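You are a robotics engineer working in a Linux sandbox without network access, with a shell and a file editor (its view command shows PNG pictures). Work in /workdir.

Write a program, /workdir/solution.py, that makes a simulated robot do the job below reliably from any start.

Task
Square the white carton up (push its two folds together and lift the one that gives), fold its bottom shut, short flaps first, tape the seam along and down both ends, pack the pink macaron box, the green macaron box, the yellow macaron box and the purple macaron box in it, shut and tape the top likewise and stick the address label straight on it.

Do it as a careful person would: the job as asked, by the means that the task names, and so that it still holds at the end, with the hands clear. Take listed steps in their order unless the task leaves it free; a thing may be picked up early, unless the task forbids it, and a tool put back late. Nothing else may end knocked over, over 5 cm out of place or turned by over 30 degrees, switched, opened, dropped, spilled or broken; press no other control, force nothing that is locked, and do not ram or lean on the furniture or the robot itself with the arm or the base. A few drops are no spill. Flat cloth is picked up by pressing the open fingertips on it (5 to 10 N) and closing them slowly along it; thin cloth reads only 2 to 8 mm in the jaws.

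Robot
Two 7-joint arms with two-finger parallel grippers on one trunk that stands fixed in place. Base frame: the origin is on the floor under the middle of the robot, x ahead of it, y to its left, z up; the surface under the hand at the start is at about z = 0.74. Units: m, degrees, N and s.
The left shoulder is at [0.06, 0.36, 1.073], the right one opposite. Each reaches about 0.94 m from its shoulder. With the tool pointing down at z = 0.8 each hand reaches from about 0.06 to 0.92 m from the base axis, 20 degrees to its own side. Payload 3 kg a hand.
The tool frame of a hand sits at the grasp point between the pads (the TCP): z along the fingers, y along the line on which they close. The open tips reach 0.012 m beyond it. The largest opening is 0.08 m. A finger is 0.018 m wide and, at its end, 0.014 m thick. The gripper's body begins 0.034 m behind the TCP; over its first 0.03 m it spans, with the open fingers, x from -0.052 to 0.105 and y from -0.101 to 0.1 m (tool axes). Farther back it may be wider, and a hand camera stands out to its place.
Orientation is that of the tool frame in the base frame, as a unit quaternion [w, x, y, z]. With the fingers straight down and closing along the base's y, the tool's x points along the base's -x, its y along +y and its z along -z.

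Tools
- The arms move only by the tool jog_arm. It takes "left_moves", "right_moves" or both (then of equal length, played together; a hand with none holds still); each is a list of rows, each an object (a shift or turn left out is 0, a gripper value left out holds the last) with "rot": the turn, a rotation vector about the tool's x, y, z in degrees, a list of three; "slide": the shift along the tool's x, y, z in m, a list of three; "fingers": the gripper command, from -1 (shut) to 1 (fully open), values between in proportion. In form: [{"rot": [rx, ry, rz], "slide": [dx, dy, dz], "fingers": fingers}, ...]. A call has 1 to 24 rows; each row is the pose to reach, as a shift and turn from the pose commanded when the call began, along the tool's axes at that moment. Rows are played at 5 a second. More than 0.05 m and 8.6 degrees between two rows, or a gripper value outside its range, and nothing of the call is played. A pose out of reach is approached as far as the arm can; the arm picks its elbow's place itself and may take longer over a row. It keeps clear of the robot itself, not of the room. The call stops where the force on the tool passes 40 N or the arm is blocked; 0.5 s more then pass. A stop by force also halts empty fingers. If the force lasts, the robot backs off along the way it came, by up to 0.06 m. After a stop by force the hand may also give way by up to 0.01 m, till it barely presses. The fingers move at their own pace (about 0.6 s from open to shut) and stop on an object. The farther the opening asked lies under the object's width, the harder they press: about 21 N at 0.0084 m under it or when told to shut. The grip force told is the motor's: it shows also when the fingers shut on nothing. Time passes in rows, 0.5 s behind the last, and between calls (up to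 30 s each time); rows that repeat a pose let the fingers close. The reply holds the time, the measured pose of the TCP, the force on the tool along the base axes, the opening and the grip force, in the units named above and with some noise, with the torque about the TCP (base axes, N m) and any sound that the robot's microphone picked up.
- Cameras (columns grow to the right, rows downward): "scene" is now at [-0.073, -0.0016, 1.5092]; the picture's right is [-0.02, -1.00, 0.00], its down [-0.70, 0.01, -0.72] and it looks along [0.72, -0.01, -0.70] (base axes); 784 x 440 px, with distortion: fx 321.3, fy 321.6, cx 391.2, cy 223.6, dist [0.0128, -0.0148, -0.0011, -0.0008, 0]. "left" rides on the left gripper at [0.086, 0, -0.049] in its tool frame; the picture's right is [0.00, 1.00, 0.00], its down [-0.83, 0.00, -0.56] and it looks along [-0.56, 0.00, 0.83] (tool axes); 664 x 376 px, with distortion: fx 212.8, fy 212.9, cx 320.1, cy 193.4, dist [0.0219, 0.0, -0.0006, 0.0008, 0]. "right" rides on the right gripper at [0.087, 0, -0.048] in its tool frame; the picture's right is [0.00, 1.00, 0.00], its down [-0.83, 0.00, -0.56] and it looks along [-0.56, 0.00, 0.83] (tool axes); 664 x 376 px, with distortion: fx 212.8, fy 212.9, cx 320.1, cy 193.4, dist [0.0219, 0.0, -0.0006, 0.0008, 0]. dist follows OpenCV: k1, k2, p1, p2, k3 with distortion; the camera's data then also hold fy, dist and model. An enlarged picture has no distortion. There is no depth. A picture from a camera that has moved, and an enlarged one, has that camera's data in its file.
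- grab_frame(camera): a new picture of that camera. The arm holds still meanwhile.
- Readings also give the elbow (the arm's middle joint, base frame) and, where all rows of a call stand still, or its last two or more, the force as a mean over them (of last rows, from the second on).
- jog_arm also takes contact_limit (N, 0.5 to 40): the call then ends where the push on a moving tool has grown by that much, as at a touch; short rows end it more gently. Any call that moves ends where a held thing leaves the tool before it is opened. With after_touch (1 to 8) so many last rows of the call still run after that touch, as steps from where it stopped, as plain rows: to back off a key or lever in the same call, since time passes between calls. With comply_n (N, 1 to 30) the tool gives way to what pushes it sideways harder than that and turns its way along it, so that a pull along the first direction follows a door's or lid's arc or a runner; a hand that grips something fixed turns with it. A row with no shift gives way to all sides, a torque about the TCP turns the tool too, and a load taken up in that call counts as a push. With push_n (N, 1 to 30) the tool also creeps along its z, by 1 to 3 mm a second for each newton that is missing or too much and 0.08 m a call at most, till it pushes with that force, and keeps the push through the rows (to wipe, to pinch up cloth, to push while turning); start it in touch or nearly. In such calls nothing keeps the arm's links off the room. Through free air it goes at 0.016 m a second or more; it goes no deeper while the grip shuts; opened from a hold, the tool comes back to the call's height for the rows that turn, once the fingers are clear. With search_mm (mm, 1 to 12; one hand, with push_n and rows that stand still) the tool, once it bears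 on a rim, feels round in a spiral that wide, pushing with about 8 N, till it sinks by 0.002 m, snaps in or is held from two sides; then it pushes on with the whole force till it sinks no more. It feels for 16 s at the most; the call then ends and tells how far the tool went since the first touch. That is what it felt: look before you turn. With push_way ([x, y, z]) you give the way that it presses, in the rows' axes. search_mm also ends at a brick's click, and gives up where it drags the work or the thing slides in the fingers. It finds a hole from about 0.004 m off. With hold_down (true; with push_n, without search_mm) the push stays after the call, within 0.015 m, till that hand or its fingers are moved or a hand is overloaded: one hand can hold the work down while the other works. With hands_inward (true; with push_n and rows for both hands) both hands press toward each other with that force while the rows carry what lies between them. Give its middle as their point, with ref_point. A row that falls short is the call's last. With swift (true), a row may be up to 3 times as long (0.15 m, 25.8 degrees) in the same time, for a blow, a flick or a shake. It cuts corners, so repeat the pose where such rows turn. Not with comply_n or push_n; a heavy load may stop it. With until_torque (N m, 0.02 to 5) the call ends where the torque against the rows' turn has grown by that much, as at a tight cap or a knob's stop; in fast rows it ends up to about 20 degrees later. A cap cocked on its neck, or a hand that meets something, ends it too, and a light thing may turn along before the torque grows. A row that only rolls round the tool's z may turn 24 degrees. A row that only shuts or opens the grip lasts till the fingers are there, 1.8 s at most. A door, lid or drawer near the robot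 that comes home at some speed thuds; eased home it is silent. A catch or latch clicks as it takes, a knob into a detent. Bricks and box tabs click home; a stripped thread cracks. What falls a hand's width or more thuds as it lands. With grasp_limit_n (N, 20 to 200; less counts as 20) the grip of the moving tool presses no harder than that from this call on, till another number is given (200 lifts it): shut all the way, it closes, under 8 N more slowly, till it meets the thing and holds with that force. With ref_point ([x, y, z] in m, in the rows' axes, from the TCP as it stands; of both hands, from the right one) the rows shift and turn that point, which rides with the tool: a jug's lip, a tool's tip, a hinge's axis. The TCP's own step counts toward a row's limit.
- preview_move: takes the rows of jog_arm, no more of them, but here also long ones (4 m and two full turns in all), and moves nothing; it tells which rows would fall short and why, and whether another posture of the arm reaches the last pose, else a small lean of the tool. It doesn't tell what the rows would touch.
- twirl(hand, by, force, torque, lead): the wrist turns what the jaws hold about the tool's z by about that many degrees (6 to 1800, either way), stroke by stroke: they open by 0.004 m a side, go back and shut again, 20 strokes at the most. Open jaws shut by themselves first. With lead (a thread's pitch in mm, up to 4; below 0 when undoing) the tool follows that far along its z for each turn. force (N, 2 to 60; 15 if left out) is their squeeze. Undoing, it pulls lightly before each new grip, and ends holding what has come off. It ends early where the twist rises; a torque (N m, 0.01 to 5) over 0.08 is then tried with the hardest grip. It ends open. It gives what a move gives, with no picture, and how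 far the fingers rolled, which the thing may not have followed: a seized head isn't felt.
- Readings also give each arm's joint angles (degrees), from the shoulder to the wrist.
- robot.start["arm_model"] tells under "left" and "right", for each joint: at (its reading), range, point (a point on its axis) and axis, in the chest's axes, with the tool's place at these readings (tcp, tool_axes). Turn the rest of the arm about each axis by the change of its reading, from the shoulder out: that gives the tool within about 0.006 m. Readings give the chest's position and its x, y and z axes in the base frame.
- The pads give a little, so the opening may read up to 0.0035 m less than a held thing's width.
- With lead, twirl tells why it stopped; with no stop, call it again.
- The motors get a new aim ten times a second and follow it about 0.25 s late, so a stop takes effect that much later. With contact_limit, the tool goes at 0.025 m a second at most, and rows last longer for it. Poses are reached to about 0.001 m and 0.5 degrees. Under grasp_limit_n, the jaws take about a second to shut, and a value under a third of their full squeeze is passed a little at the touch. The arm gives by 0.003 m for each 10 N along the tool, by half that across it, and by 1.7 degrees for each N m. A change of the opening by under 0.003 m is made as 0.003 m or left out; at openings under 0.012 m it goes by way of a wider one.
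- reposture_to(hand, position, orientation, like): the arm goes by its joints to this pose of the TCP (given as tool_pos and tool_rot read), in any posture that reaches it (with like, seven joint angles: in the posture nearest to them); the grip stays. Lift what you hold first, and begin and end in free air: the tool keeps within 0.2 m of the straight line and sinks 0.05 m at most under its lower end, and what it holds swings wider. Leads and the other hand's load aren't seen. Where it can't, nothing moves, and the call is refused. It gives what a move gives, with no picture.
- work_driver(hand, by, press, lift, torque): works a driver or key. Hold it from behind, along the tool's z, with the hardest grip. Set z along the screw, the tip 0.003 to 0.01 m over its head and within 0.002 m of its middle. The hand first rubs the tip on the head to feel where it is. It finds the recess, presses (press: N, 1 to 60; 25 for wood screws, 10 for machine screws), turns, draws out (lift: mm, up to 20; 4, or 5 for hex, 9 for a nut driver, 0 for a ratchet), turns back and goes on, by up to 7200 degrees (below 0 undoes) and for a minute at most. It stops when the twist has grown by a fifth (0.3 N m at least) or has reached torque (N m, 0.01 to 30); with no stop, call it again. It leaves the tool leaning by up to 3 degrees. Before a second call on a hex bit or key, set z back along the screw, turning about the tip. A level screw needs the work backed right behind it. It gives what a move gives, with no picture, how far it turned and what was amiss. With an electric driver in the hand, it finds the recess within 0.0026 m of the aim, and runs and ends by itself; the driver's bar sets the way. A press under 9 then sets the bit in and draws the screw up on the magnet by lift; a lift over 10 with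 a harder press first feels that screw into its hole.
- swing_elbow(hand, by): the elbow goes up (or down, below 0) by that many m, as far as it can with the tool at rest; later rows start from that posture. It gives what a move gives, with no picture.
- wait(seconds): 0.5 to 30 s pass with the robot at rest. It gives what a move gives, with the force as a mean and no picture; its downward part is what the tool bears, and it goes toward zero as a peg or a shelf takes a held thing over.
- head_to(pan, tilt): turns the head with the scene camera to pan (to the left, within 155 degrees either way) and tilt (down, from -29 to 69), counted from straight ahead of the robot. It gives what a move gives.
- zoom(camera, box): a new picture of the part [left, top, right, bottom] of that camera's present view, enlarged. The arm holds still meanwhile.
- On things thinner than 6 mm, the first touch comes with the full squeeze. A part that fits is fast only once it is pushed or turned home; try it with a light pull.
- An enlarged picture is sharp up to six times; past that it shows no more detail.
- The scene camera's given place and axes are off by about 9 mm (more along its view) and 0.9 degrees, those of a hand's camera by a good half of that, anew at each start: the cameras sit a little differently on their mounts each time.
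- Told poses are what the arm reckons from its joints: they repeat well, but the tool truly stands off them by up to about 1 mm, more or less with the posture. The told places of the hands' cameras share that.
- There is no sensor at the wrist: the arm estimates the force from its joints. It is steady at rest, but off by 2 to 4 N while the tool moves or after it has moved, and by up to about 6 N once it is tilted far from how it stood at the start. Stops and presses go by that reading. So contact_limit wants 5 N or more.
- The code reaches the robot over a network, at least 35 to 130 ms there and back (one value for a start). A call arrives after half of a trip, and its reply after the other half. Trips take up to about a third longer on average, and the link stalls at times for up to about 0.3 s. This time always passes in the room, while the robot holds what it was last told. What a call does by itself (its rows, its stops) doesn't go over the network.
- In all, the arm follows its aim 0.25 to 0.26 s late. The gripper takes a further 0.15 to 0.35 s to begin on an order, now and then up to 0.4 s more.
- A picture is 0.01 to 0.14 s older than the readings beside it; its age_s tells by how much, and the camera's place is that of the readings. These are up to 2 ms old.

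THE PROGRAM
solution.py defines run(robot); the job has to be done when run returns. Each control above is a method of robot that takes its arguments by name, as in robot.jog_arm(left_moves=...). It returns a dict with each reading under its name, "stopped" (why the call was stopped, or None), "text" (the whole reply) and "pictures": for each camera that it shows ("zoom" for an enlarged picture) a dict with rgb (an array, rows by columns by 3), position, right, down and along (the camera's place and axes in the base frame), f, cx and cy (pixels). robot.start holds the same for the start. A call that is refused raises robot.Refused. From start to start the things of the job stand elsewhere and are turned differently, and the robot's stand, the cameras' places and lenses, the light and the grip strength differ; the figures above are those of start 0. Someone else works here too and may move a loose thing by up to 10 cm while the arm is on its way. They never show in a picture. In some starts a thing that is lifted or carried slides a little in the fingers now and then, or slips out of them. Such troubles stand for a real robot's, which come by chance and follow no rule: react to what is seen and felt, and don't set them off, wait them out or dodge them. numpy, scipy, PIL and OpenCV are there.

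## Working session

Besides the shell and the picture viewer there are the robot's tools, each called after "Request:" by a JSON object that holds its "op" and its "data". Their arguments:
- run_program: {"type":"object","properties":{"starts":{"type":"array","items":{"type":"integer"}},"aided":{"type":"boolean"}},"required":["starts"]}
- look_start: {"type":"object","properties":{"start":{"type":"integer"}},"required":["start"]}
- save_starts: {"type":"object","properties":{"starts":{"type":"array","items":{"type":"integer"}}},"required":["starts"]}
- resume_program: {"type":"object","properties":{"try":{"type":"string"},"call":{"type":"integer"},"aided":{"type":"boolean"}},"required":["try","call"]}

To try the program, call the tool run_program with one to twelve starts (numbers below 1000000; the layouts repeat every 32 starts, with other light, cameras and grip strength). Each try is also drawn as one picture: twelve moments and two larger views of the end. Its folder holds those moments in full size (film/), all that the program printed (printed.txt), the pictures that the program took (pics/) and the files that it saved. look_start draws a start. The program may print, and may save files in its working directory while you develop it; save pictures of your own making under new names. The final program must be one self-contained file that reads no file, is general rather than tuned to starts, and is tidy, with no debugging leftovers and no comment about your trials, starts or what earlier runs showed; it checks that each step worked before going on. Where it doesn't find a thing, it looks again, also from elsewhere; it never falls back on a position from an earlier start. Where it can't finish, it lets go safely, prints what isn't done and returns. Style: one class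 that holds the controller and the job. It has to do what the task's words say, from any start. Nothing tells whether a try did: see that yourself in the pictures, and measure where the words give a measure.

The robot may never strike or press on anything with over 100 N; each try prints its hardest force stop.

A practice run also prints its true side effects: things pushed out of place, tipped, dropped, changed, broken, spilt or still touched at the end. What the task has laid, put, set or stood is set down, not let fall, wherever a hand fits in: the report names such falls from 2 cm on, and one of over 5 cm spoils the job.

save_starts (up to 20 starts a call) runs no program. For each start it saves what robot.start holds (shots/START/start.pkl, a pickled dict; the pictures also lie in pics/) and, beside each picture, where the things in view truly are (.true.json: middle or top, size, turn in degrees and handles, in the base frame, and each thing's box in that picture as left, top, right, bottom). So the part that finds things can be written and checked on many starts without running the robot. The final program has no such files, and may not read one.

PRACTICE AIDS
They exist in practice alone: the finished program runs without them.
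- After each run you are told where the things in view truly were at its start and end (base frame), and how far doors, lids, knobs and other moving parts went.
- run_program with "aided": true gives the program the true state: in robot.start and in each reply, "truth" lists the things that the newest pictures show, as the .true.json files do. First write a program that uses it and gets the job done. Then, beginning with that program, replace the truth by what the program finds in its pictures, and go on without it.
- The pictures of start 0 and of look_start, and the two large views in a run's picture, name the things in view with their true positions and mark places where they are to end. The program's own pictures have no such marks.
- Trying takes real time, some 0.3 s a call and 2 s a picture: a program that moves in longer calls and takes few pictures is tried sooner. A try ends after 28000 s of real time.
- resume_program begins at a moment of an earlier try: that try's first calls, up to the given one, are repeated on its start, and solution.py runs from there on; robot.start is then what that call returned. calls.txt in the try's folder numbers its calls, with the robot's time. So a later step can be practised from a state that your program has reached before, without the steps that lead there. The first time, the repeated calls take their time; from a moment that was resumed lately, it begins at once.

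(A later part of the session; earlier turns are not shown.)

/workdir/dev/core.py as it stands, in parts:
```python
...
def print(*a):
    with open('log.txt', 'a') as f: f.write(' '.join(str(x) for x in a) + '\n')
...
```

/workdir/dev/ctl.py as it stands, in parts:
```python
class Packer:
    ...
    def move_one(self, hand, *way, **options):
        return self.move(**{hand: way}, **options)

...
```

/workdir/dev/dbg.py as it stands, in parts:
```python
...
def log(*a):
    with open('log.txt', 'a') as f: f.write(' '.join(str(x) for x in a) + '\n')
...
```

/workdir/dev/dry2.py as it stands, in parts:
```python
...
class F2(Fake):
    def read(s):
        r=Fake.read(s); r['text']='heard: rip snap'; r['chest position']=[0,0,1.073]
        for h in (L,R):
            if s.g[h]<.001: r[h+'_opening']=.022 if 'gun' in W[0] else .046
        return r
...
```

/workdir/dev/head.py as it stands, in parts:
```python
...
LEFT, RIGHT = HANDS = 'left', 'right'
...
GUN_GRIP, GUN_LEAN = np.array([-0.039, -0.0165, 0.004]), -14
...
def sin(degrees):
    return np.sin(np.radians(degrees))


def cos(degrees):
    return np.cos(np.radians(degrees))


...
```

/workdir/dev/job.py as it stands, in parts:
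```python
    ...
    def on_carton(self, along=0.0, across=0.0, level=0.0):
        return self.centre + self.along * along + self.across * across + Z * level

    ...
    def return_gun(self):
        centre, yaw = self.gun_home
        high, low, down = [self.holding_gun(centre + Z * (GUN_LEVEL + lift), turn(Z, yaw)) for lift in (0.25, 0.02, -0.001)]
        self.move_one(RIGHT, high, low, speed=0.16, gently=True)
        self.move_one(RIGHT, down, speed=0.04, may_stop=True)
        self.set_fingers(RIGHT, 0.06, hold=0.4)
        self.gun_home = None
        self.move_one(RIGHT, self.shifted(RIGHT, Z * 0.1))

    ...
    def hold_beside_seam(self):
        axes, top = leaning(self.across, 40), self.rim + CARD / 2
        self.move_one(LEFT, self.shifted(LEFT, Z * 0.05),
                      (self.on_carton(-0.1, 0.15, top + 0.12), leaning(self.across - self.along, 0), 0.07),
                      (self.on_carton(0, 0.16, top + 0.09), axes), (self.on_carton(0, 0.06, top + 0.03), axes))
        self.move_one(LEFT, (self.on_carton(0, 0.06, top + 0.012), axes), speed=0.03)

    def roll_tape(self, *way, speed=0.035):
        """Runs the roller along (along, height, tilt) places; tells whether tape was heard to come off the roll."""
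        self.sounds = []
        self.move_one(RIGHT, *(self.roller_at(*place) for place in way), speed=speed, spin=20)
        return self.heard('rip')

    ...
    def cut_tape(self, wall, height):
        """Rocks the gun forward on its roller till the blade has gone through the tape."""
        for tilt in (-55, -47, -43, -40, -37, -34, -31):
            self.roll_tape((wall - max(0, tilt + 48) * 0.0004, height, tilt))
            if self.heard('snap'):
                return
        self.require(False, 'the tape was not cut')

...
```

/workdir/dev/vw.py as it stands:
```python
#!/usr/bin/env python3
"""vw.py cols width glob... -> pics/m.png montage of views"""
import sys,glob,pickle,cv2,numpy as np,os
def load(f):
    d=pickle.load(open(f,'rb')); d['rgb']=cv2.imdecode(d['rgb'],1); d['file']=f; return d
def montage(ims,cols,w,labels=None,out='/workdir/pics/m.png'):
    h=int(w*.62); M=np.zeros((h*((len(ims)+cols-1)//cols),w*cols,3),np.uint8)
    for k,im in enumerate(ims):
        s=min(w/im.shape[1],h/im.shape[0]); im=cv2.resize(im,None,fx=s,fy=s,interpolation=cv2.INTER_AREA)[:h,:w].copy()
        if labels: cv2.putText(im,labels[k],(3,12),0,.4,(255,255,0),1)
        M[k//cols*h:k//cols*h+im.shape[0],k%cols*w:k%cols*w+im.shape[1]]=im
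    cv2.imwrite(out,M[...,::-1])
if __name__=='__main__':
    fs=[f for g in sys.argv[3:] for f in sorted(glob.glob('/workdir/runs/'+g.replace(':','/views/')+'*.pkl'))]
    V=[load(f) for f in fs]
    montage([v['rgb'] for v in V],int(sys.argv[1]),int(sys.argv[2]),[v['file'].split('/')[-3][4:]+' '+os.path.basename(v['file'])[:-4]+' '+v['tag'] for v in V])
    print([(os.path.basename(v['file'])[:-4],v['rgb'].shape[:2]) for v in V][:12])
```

View /workdir/runs/028_start0/film.png

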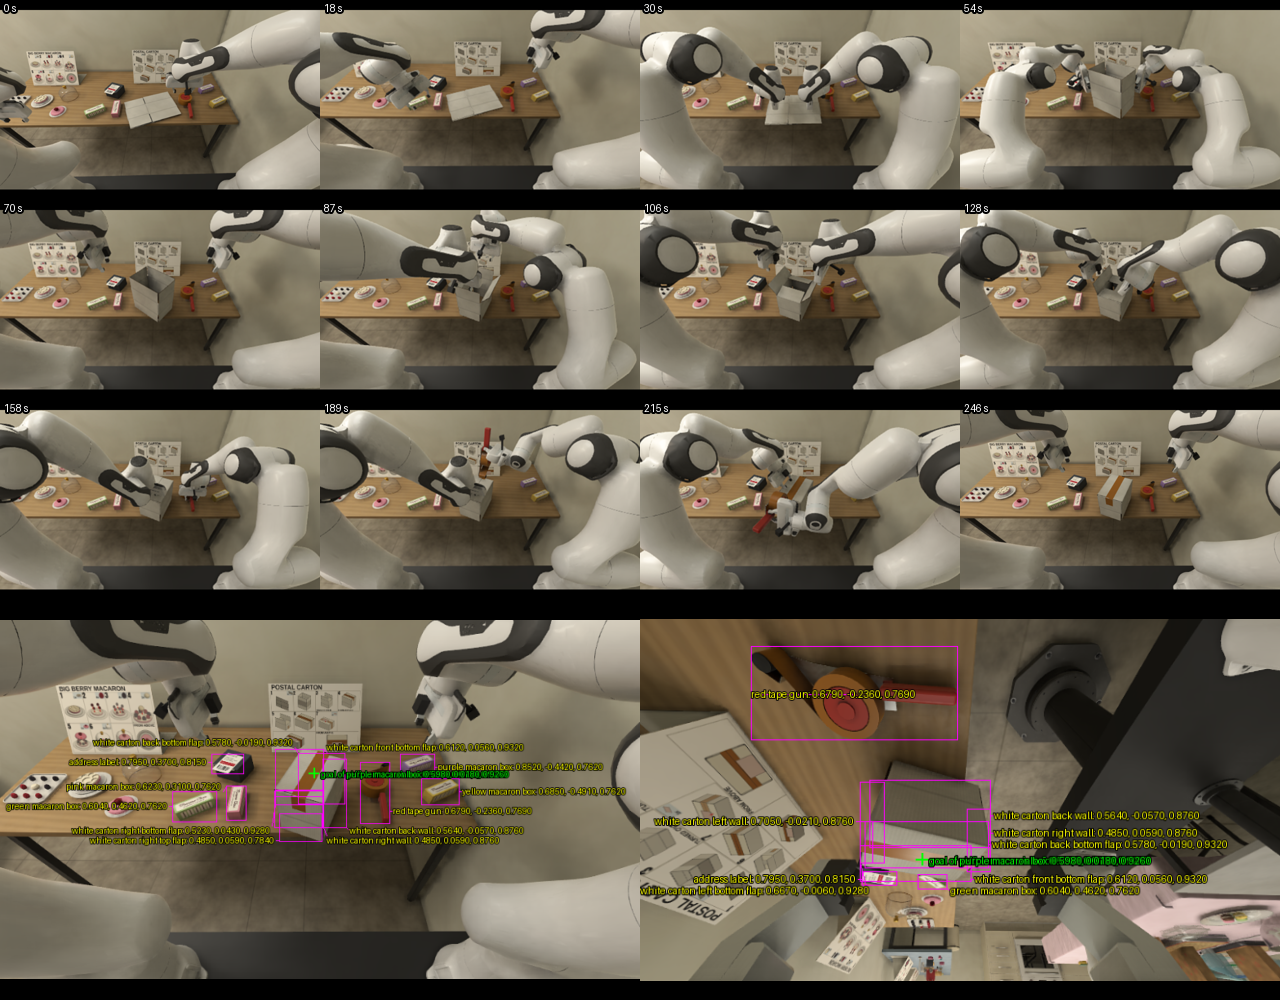

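```bash
cd /workdir/dev; ls ../runs/028_start0/views | head -14 | tr '\n' ' '; awk '/^#(116|122) /{f=1;print} f&&/right_joint|right_elbow/{print} /^#/&&!/^#(116|122) /{f=0}' ../runs/028_start2/full.txt; python3 - <<'E'
import vw,cv2,numpy as np,glob
v=[vw.load(f) for f in sorted(glob.glob('/workdir/runs/028_start0/views/01*'))]; v=[x for x in v if x['tag']=='trunk'][0]
im=cv2.resize(v['rgb'],None,fx=2,fy=2); im=(255*(im/255.)**.6).astype('u1')
def pr(p): d=np.array(p)-v['position']; return (int(2*(v['f']*(d@v['right'])/(d@v['along'])+v['cx'])),int(2*(v['f']*(d@v['down'])/(d@v['along'])+v['cy'])))
for x,col in ((.05,(255,0,0)),(.1,(0,255,0)),(.15,(0,0,255))):
    for z in (.8,.9,1.0,1.073):
        cv2.line(im,pr((x,-.3,z)),pr((x,.2,z)),col,1); cv2.putText(im,'%.2f'%z,pr((x,0,z)),0,.4,col)
cv2.imwrite('/workdir/pics/m.png',im[...,::-1]); print(v['position'])
E
```

```text
004_scene.pkl 005_scene.pkl 006_scene.pkl 007_scene.pkl 008_left.pkl 009_right.pkl 011_left.pkl 012_right.pkl 014_left.pkl 015_right.pkl 019_left.pkl 022_left.pkl 023_right.pkl 029_scene.pkl #116 roll_tape:560<round_corner:577
right_joint angles: [15.7, -2.1, 48.9, 155.8, 162.8, 68.9, -69.5]
right_elbow: [0.084, -0.2891, 1.391]
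#122 roll_tape:560<tape_end:570
right_joint angles: [14.9, 11.6, 45.6, 154.4, 158.0, 73.9, -79.0]
right_elbow: [0.1609, -0.2719, 1.3709]
[0.4578 0.3776 0.9908]
```

View /workdir/pics/m.png

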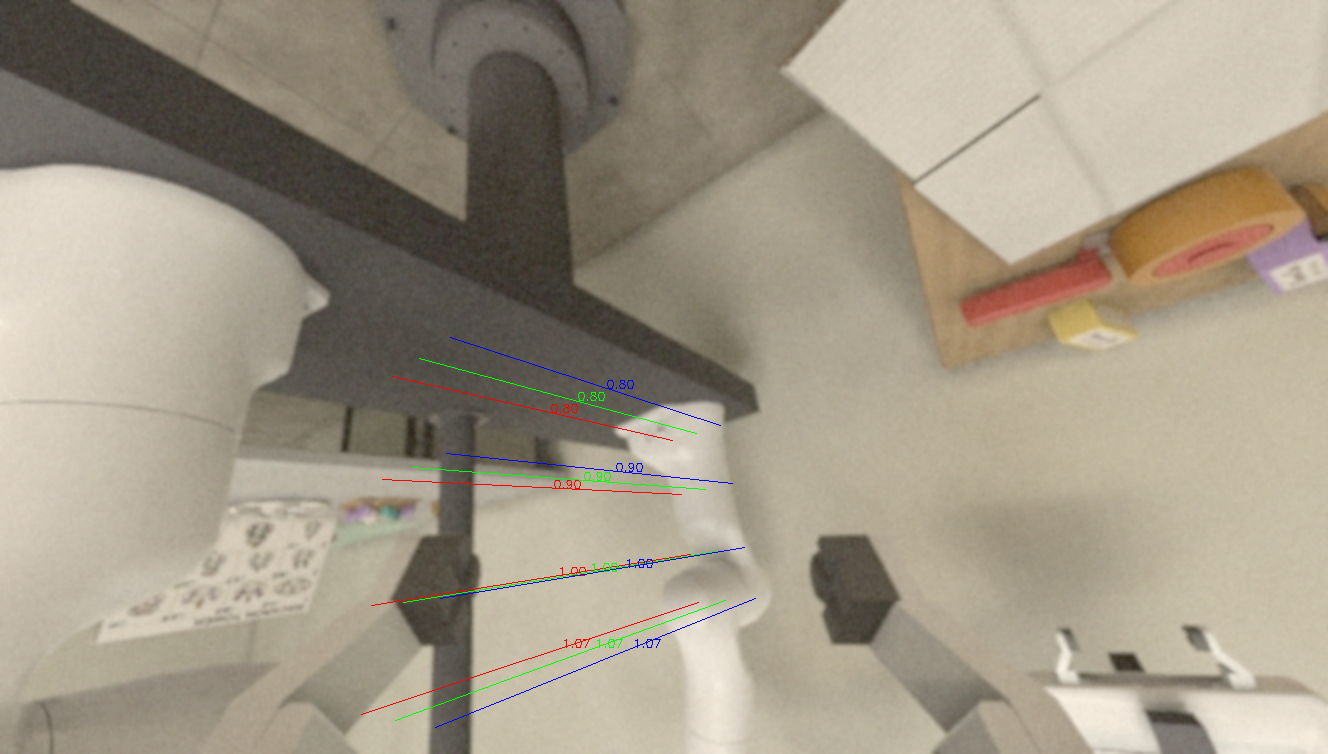

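```bash
cd /workdir/dev; python3 - <<'E'
s=open('job.py').read()
s=s.replace("50, -78\n","50, -76\n")
s=s.replace("""        for tilt in (-55, -47, -43, -40, -37, -34, -31):
            self.roll_tape((wall - max(0, tilt + 48) * 0.0004, height, tilt))""","""        for tilt in (-55, -47, -43, -40, -37, -34, -31, -28, -25):
            self.roll_tape((wall - 0.002, height, tilt))""")
s=s.replace("self.move_one(LEFT, (self.on_carton(0, 0.06, top + 0.012), axes), speed=0.03)","self.move_one(LEFT, (self.on_carton(0, 0.06, top + 0.0095), axes), speed=0.03)")
s=s.replace("""for lift in (0.25, 0.02, -0.001)]
        self.move_one(RIGHT, high, low, speed=0.16, gently=True)""","""for lift in (0.25, 0.09, -0.001)]
        self.move_one(RIGHT, high, low, speed=0.14, spin=35, gently=True)""")
open('job.py','w').write(s)
E
python3 - <<'E'
import vw,glob,numpy as np
v=vw.load('/workdir/runs/026_start1/views/009_right.pkl')
for n,t in v['truth'].items(): print({k:x for k,x in t.items() if k not in('box',)})
E
```

```text
{'name': 'white carton', 'centre': [0.596, 0.204, 0.742], 'size': [0.23, 0.111, 0.004], 'yaw': -86.0, 'tilt': 0, 'foot_top_z': [0.74, 0.743]}
{'name': 'pink macaron box', 'centre': [0.575, 0.362, 0.762], 'size': [0.138, 0.047, 0.045], 'yaw': 1.0, 'tilt': 0, 'foot_top_z': [0.74, 0.785]}
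{'name': 'white carton inside', 'top': [0.547, 0.201, 0.823], 'size': [0.218, 0.148], 'yaw': -86.0}
{'name': 'green macaron box', 'centre': [0.519, 0.527, 0.762], 'size': [0.138, 0.047, 0.045], 'yaw': 130.0, 'tilt': 0, 'foot_top_z': [0.74, 0.785]}
{'name': 'yellow macaron box', 'centre': [0.721, -0.419, 0.762], 'size': [0.138, 0.047, 0.045], 'yaw': 26.0, 'tilt': 0, 'foot_top_z': [0.74, 0.785]}
{'name': 'purple macaron box', 'centre': [0.745, -0.325, 0.762], 'size': [0.138, 0.047, 0.045], 'yaw': -1.0, 'tilt': 0, 'foot_top_z': [0.74, 0.785]}
{'name': 'address label', 'centre': [0.755, 0.4, 0.815], 'size': [0.076, 0.114, 0.0], 'yaw': -90.0, 'tilt': 0, 'foot_top_z': [0.814, 0.816]}
{'name': 'white carton back bottom flap', 'centre': [0.511, 0.038, 0.751], 'handles': [[0.482, -0.002, 0.751]], 'moves': 'turns', 'axis': [0.07, -1.0, 0.0], 'pivot': [0.552, 0.041, 0.751], 'now': 0.0, 'shut_open': [90.0, 0.0]}
{'name': 'white carton back wall', 'centre': [0.608, 0.045, 0.751], 'moves': 'turns', 'axis': [-1.0, -0.07, 0.0], 'pivot': [0.616, -0.07, 0.749], 'now': 178.0, 'shut_open': [90.0, 0.0]}
{'name': 'white carton back top flap', 'centre': [0.704, 0.052, 0.751], 'handles': [[0.736, 0.054, 0.751]], 'moves': 'turns', 'axis': [-0.07, 1.0, 0.0], 'pivot': [0.663, 0.049, 0.751], 'now': 0.0, 'shut_open': [90.0, 0.0]}
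{'name': 'red tape gun', 'centre': [0.664, -0.201, 0.769], 'size': [0.307, 0.125, 0.058], 'yaw': 2.0, 'tilt': 0, 'foot_top_z': [0.74, 0.798], 'handles': [[0.571, -0.221, 0.769]]}
{'name': 'white carton front bottom flap', 'centre': [0.5, 0.197, 0.742], 'handles': [[0.465, 0.232, 0.742]], 'moves': 'turns', 'axis': [-0.07, 1.0, 0.0], 'pivot': [0.541, 0.2, 0.742], 'now': 0.0, 'shut_open': [90.0, 0.0]}
{'name': 'white carton left bottom flap', 'centre': [0.501, 0.232, 0.748], 'handles': [[0.471, 0.205, 0.749]], 'moves': 'turns', 'axis': [0.07, -1.0, 0.03], 'pivot': [0.542, 0.235, 0.748], 'now': 0.0, 'shut_open': [90.0, 0.0]}
{'name': 'white carton left wall', 'centre': [0.593, 0.239, 0.748], 'moves': 'turns', 'axis': [-1.0, -0.07, 0.0], 'pivot': [0.599, 0.159, 0.749], 'now': 2.0, 'shut_open': [90.0, 0.0]}
{'name': 'label feeder', 'centre': [0.781, 0.4, 0.777], 'size': [0.12, 0.118, 0.075], 'yaw': -90.0, 'tilt': 0, 'foot_top_z': [0.74, 0.815]}
{'name': 'white carton left top flap', 'centre': [0.686, 0.246, 0.748], 'handles': [[0.718, 0.248, 0.748]], 'moves': 'turns', 'axis': [-0.07, 1.0, -0.03], 'pivot': [0.645, 0.243, 0.748], 'now': 0.0, 'shut_open': [90.0, 0.0]}
{'name': 'white carton front top flap', 'centre': [0.692, 0.211, 0.742], 'handles': [[0.724, 0.213, 0.742]], 'moves': 'turns', 'axis': [0.07, -1.0, 0.0], 'pivot': [0.652, 0.208, 0.742], 'now': 0.0, 'shut_open': [90.0, 0.0]}
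```

```bash
cd /workdir/dev; python3 - <<'E'
import vw,glob,numpy as np,cv2
ims=[]
for f,box in (('018_left',(90,20,330,140)),('018_left',(380,20,620,140)),('011_left',(310,70,510,220)),('009_right',(120,50,400,200))):
    v=vw.load('/workdir/runs/026_start1/views/%s.pkl'%f); ims.append(cv2.resize(v['rgb'][box[1]:box[3],box[0]:box[2]],None,fx=4,fy=4,interpolation=cv2.INTER_CUBIC))
vw.montage(ims,2,760)
E
```

```text
(no output)
```

View /workdir/pics/m.png

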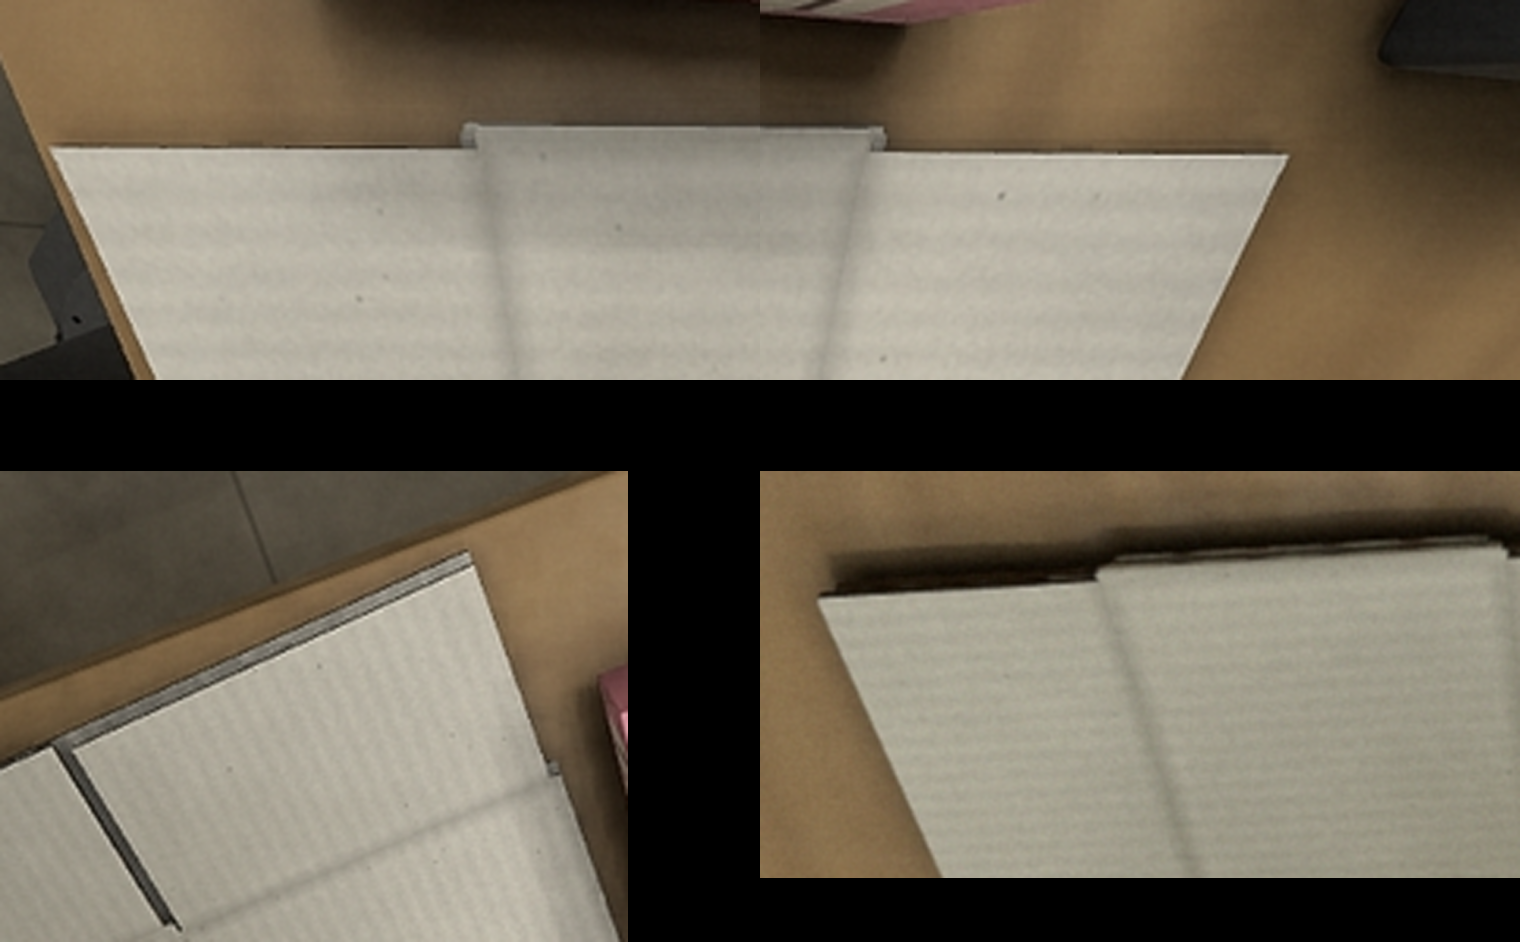

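```bash
cd /workdir/dev; cat > t7.py <<'E'
import json,numpy as np,cv2,glob,vw
np.set_printoptions(precision=2,suppress=True,linewidth=220)
def hd(d): return np.array([np.cos(np.radians(d)),np.sin(np.radians(d)),0])
def feat(c): l=np.log(c+6.); return np.array([l[0]-l[1],l[2]-l[1],np.log(c.mean()+6)])
def samp(v,P):
    d=P-v['position']; z=d@v['along']; u=v['f']*(d@v['right'])/z+v['cx']; w=v['f']*(d@v['down'])/z+v['cy']
    ok=(u>0)&(w>0)&(u<v['rgb'].shape[1]-1)&(w<v['rgb'].shape[0]-1)
    return v['rgb'][w[ok].astype(int),u[ok].astype(int)].astype(float)
for r in ('025_start0','025_start2','025_start7','025_start10','025_start12','025_start13','026_start1','026_start4'):
    for f in sorted(glob.glob(f'/workdir/runs/{r}/views/0[01]*'))[3:10]:
        v=vw.load(f); c,yaw=v['things']['flat']; g=np.array([(a,b) for a in np.linspace(-.1,.1,9) for b in np.linspace(-.15,.15,9)])
        card=np.median(samp(v,c+g[:,:1]*hd(yaw)+g[:,1:]*hd(yaw+90)+[0,0,.75]),0)
        wood=np.median(samp(v,c+(.165+g[:,:1]*.1)*hd(yaw)+g[:,1:]*hd(yaw+90)+[0,0,.74]),0)
        if f[-12:-4] in('07_scene',) or v['camera']=='left': print(r[4:],f[-13:-4],card,feat(card),feat(wood)-feat(card))
E
python3 t7.py
```

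```text
start0 007_scene [158. 150. 130.] [ 0.05 -0.14  5.02] [ 0.18 -0.28 -0.42]
start0 /008_left [180. 166. 143.] [ 0.08 -0.14  5.13] [ 0.18 -0.29 -0.41]
start0 /011_left [172. 160. 137.] [ 0.07 -0.15  5.09] [ 0.19 -0.28 -0.43]
start0 /014_left [151. 140. 119.] [ 0.07 -0.16  4.96] [ 0.19 -0.28 -0.41]
start2 007_scene [211. 201. 179.] [ 0.05 -0.11  5.31] [ 0.19 -0.27 -0.36]
start2 /008_left [173. 160. 143.] [ 0.08 -0.11  5.1 ] [ 0.2  -0.28 -0.39]
start2 /011_left [198. 184. 164.] [ 0.07 -0.11  5.24] [ 0.18 -0.28 -0.4 ]
start2 /014_left [165. 152. 134.] [ 0.08 -0.12  5.05] [ 0.19 -0.28 -0.39]
start7 007_scene [162. 155. 141.] [ 0.04 -0.09  5.07] [ 0.2  -0.28 -0.44]
start7 /008_left [161. 153. 135.] [ 0.05 -0.12  5.05] [ 0.2  -0.28 -0.43]
start7 /011_left [171. 162. 144.] [ 0.05 -0.11  5.11] [ 0.19 -0.3  -0.43]
start7 /014_left [150. 143. 125.] [ 0.05 -0.13  4.98] [ 0.2  -0.27 -0.41]
start10 007_scene [214. 191. 162.] [ 0.11 -0.16  5.27] [ 0.02 -0.07 -0.01]
start10 /008_left [185. 182. 164.] [ 0.02 -0.1   5.21] [ 0.18 -0.3  -0.42]
start10 /011_left [198. 196. 175.] [ 0.01 -0.11  5.28] [ 0.17 -0.28 -0.43]
start10 /014_left [180. 178. 158.] [ 0.01 -0.12  5.18] [ 0.19 -0.26 -0.43]
start12 007_scene [174. 171. 161.] [ 0.02 -0.06  5.16] [ 0.18 -0.28 -0.44]
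start12 /008_left [178. 170. 154.] [ 0.04 -0.1   5.16] [ 0.18 -0.28 -0.38]
start12 /011_left [194. 186. 169.] [ 0.04 -0.09  5.24] [ 0.18 -0.28 -0.41]
start12 /014_left [171. 164. 148.] [ 0.04 -0.1   5.12] [ 0.19 -0.28 -0.42]
start13 007_scene [192. 179. 164.] [ 0.07 -0.08  5.22] [ 0.19 -0.28 -0.41]
start13 /008_left [168. 162. 147.] [ 0.04 -0.09  5.11] [ 0.18 -0.29 -0.39]
start13 /011_left [171. 165. 150.] [ 0.03 -0.09  5.12] [ 0.18 -0.29 -0.4 ]
start13 /014_left [156. 150. 136.] [ 0.04 -0.09  5.03] [ 0.18 -0.3  -0.4 ]
start1 007_scene [173. 169. 153.] [ 0.02 -0.1   5.14] [ 0.19 -0.27 -0.4 ]
start1 /008_left [166. 161. 146.] [ 0.03 -0.09  5.1 ] [ 0.19 -0.29 -0.41]
start1 /011_left [167. 163. 148.] [ 0.02 -0.09  5.11] [ 0.19 -0.3  -0.44]
start1 /014_left [151. 146. 132.] [ 0.03 -0.1   5.  ] [ 0.18 -0.29 -0.43]
start4 007_scene [160. 160. 150.] [ 0.   -0.06  5.09] [0.   0.   0.08]
start4 /008_left [158. 155. 140.] [ 0.02 -0.1   5.06] [ 0.19 -0.29 -0.45]
start4 /011_left [163. 160. 144.] [ 0.02 -0.1   5.09] [ 0.19 -0.28 -0.44]
start4 /014_left [145. 141. 128.] [ 0.03 -0.09  4.97] [ 0.19 -0.3  -0.44]
```

```bash
cd /workdir/dev; cat > t8.py <<'E'
exec(open('t7.py').read().split("for r in")[0])
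from PIL import Image
def load(f):
    p=json.load(open(f[:-4]+'.json')); p={k:(np.array(v) if isinstance(v,list) else v) for k,v in p.items()}
    p['rgb']=np.array(Image.open(f).convert('RGB')); return p
def chroma(rgb):
    l=np.log(cv2.GaussianBlur(rgb.astype('f4'),(0,0),.7)+6); c=np.dstack([l[...,0]-l[...,1],l[...,2]-l[...,1]])
    w=np.linalg.norm(c-[.235,-.39],axis=2)<.13
    return c-np.median(c[w],0)+[.19,-.28]
H=np.zeros((300,300,3),'f4'); cols=dict(pink=(1,.5,.7),green=(0,1,0),yellow=(1,1,0),purple=(.5,0,1),red=(1,0,0))
outs=[]
for name,col in cols.items():
  H=np.zeros((260,260),'f4')
  for r in ('025_start0','025_start2','025_start7','025_start10','025_start12','025_start13','026_start1','026_start4'):
    for f in sorted(glob.glob(f'/workdir/runs/{r}/views/0[01]*'))[1:10]:
        v=vw.load(f); t=v['truth'].get(name+' macaron box' if name!='red' else 'red tape gun')
        if not t: continue
        c=chroma(v['rgb']); s=np.array(t['size'])/2*.9
        P=np.array([t['centre']+i*s[0]*hd(t['yaw'])+j*s[1]*hd(t['yaw']+90)+[0,0,k*s[2]] for i in(-1,1) for j in(-1,1) for k in(-1,1)])
        d=P-v['position']; z=d@v['along']
        if z.min()<.05: continue
        px=np.c_[v['f']*(d@v['right'])/z+v['cx'],v['f']*(d@v['down'])/z+v['cy']].astype('i4')
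        m=np.zeros(c.shape[:2],'u1'); cv2.fillConvexPoly(m,cv2.convexHull(px),1); q=c[m>0]
        H+=np.histogram2d(q[:,1],q[:,0],260,[[-1.6,1],[-.8,1.8]])[0]
  im=np.clip(np.log1p(H)*35,0,255).astype('u1'); im=np.dstack([im]*3); im[160,::3]=(0,255,255); im[::3,80]=(0,255,255)
  for k in range(10,260,50): im[k,::8]=(0,100,255)
  for k in range(30,260,50): im[::8,k]=(0,100,255)
  outs.append(cv2.resize(im,None,fx=2,fy=2,interpolation=0)); cv2.putText(outs[-1],name,(5,20),0,.6,(255,255,0))
cv2.imwrite('/workdir/pics/m.png',np.vstack([np.hstack(outs[:3]),np.hstack(outs[3:]+[outs[0]*0])])[...,::-1])
E
python3 t8.py
```

```text
(no output)
```

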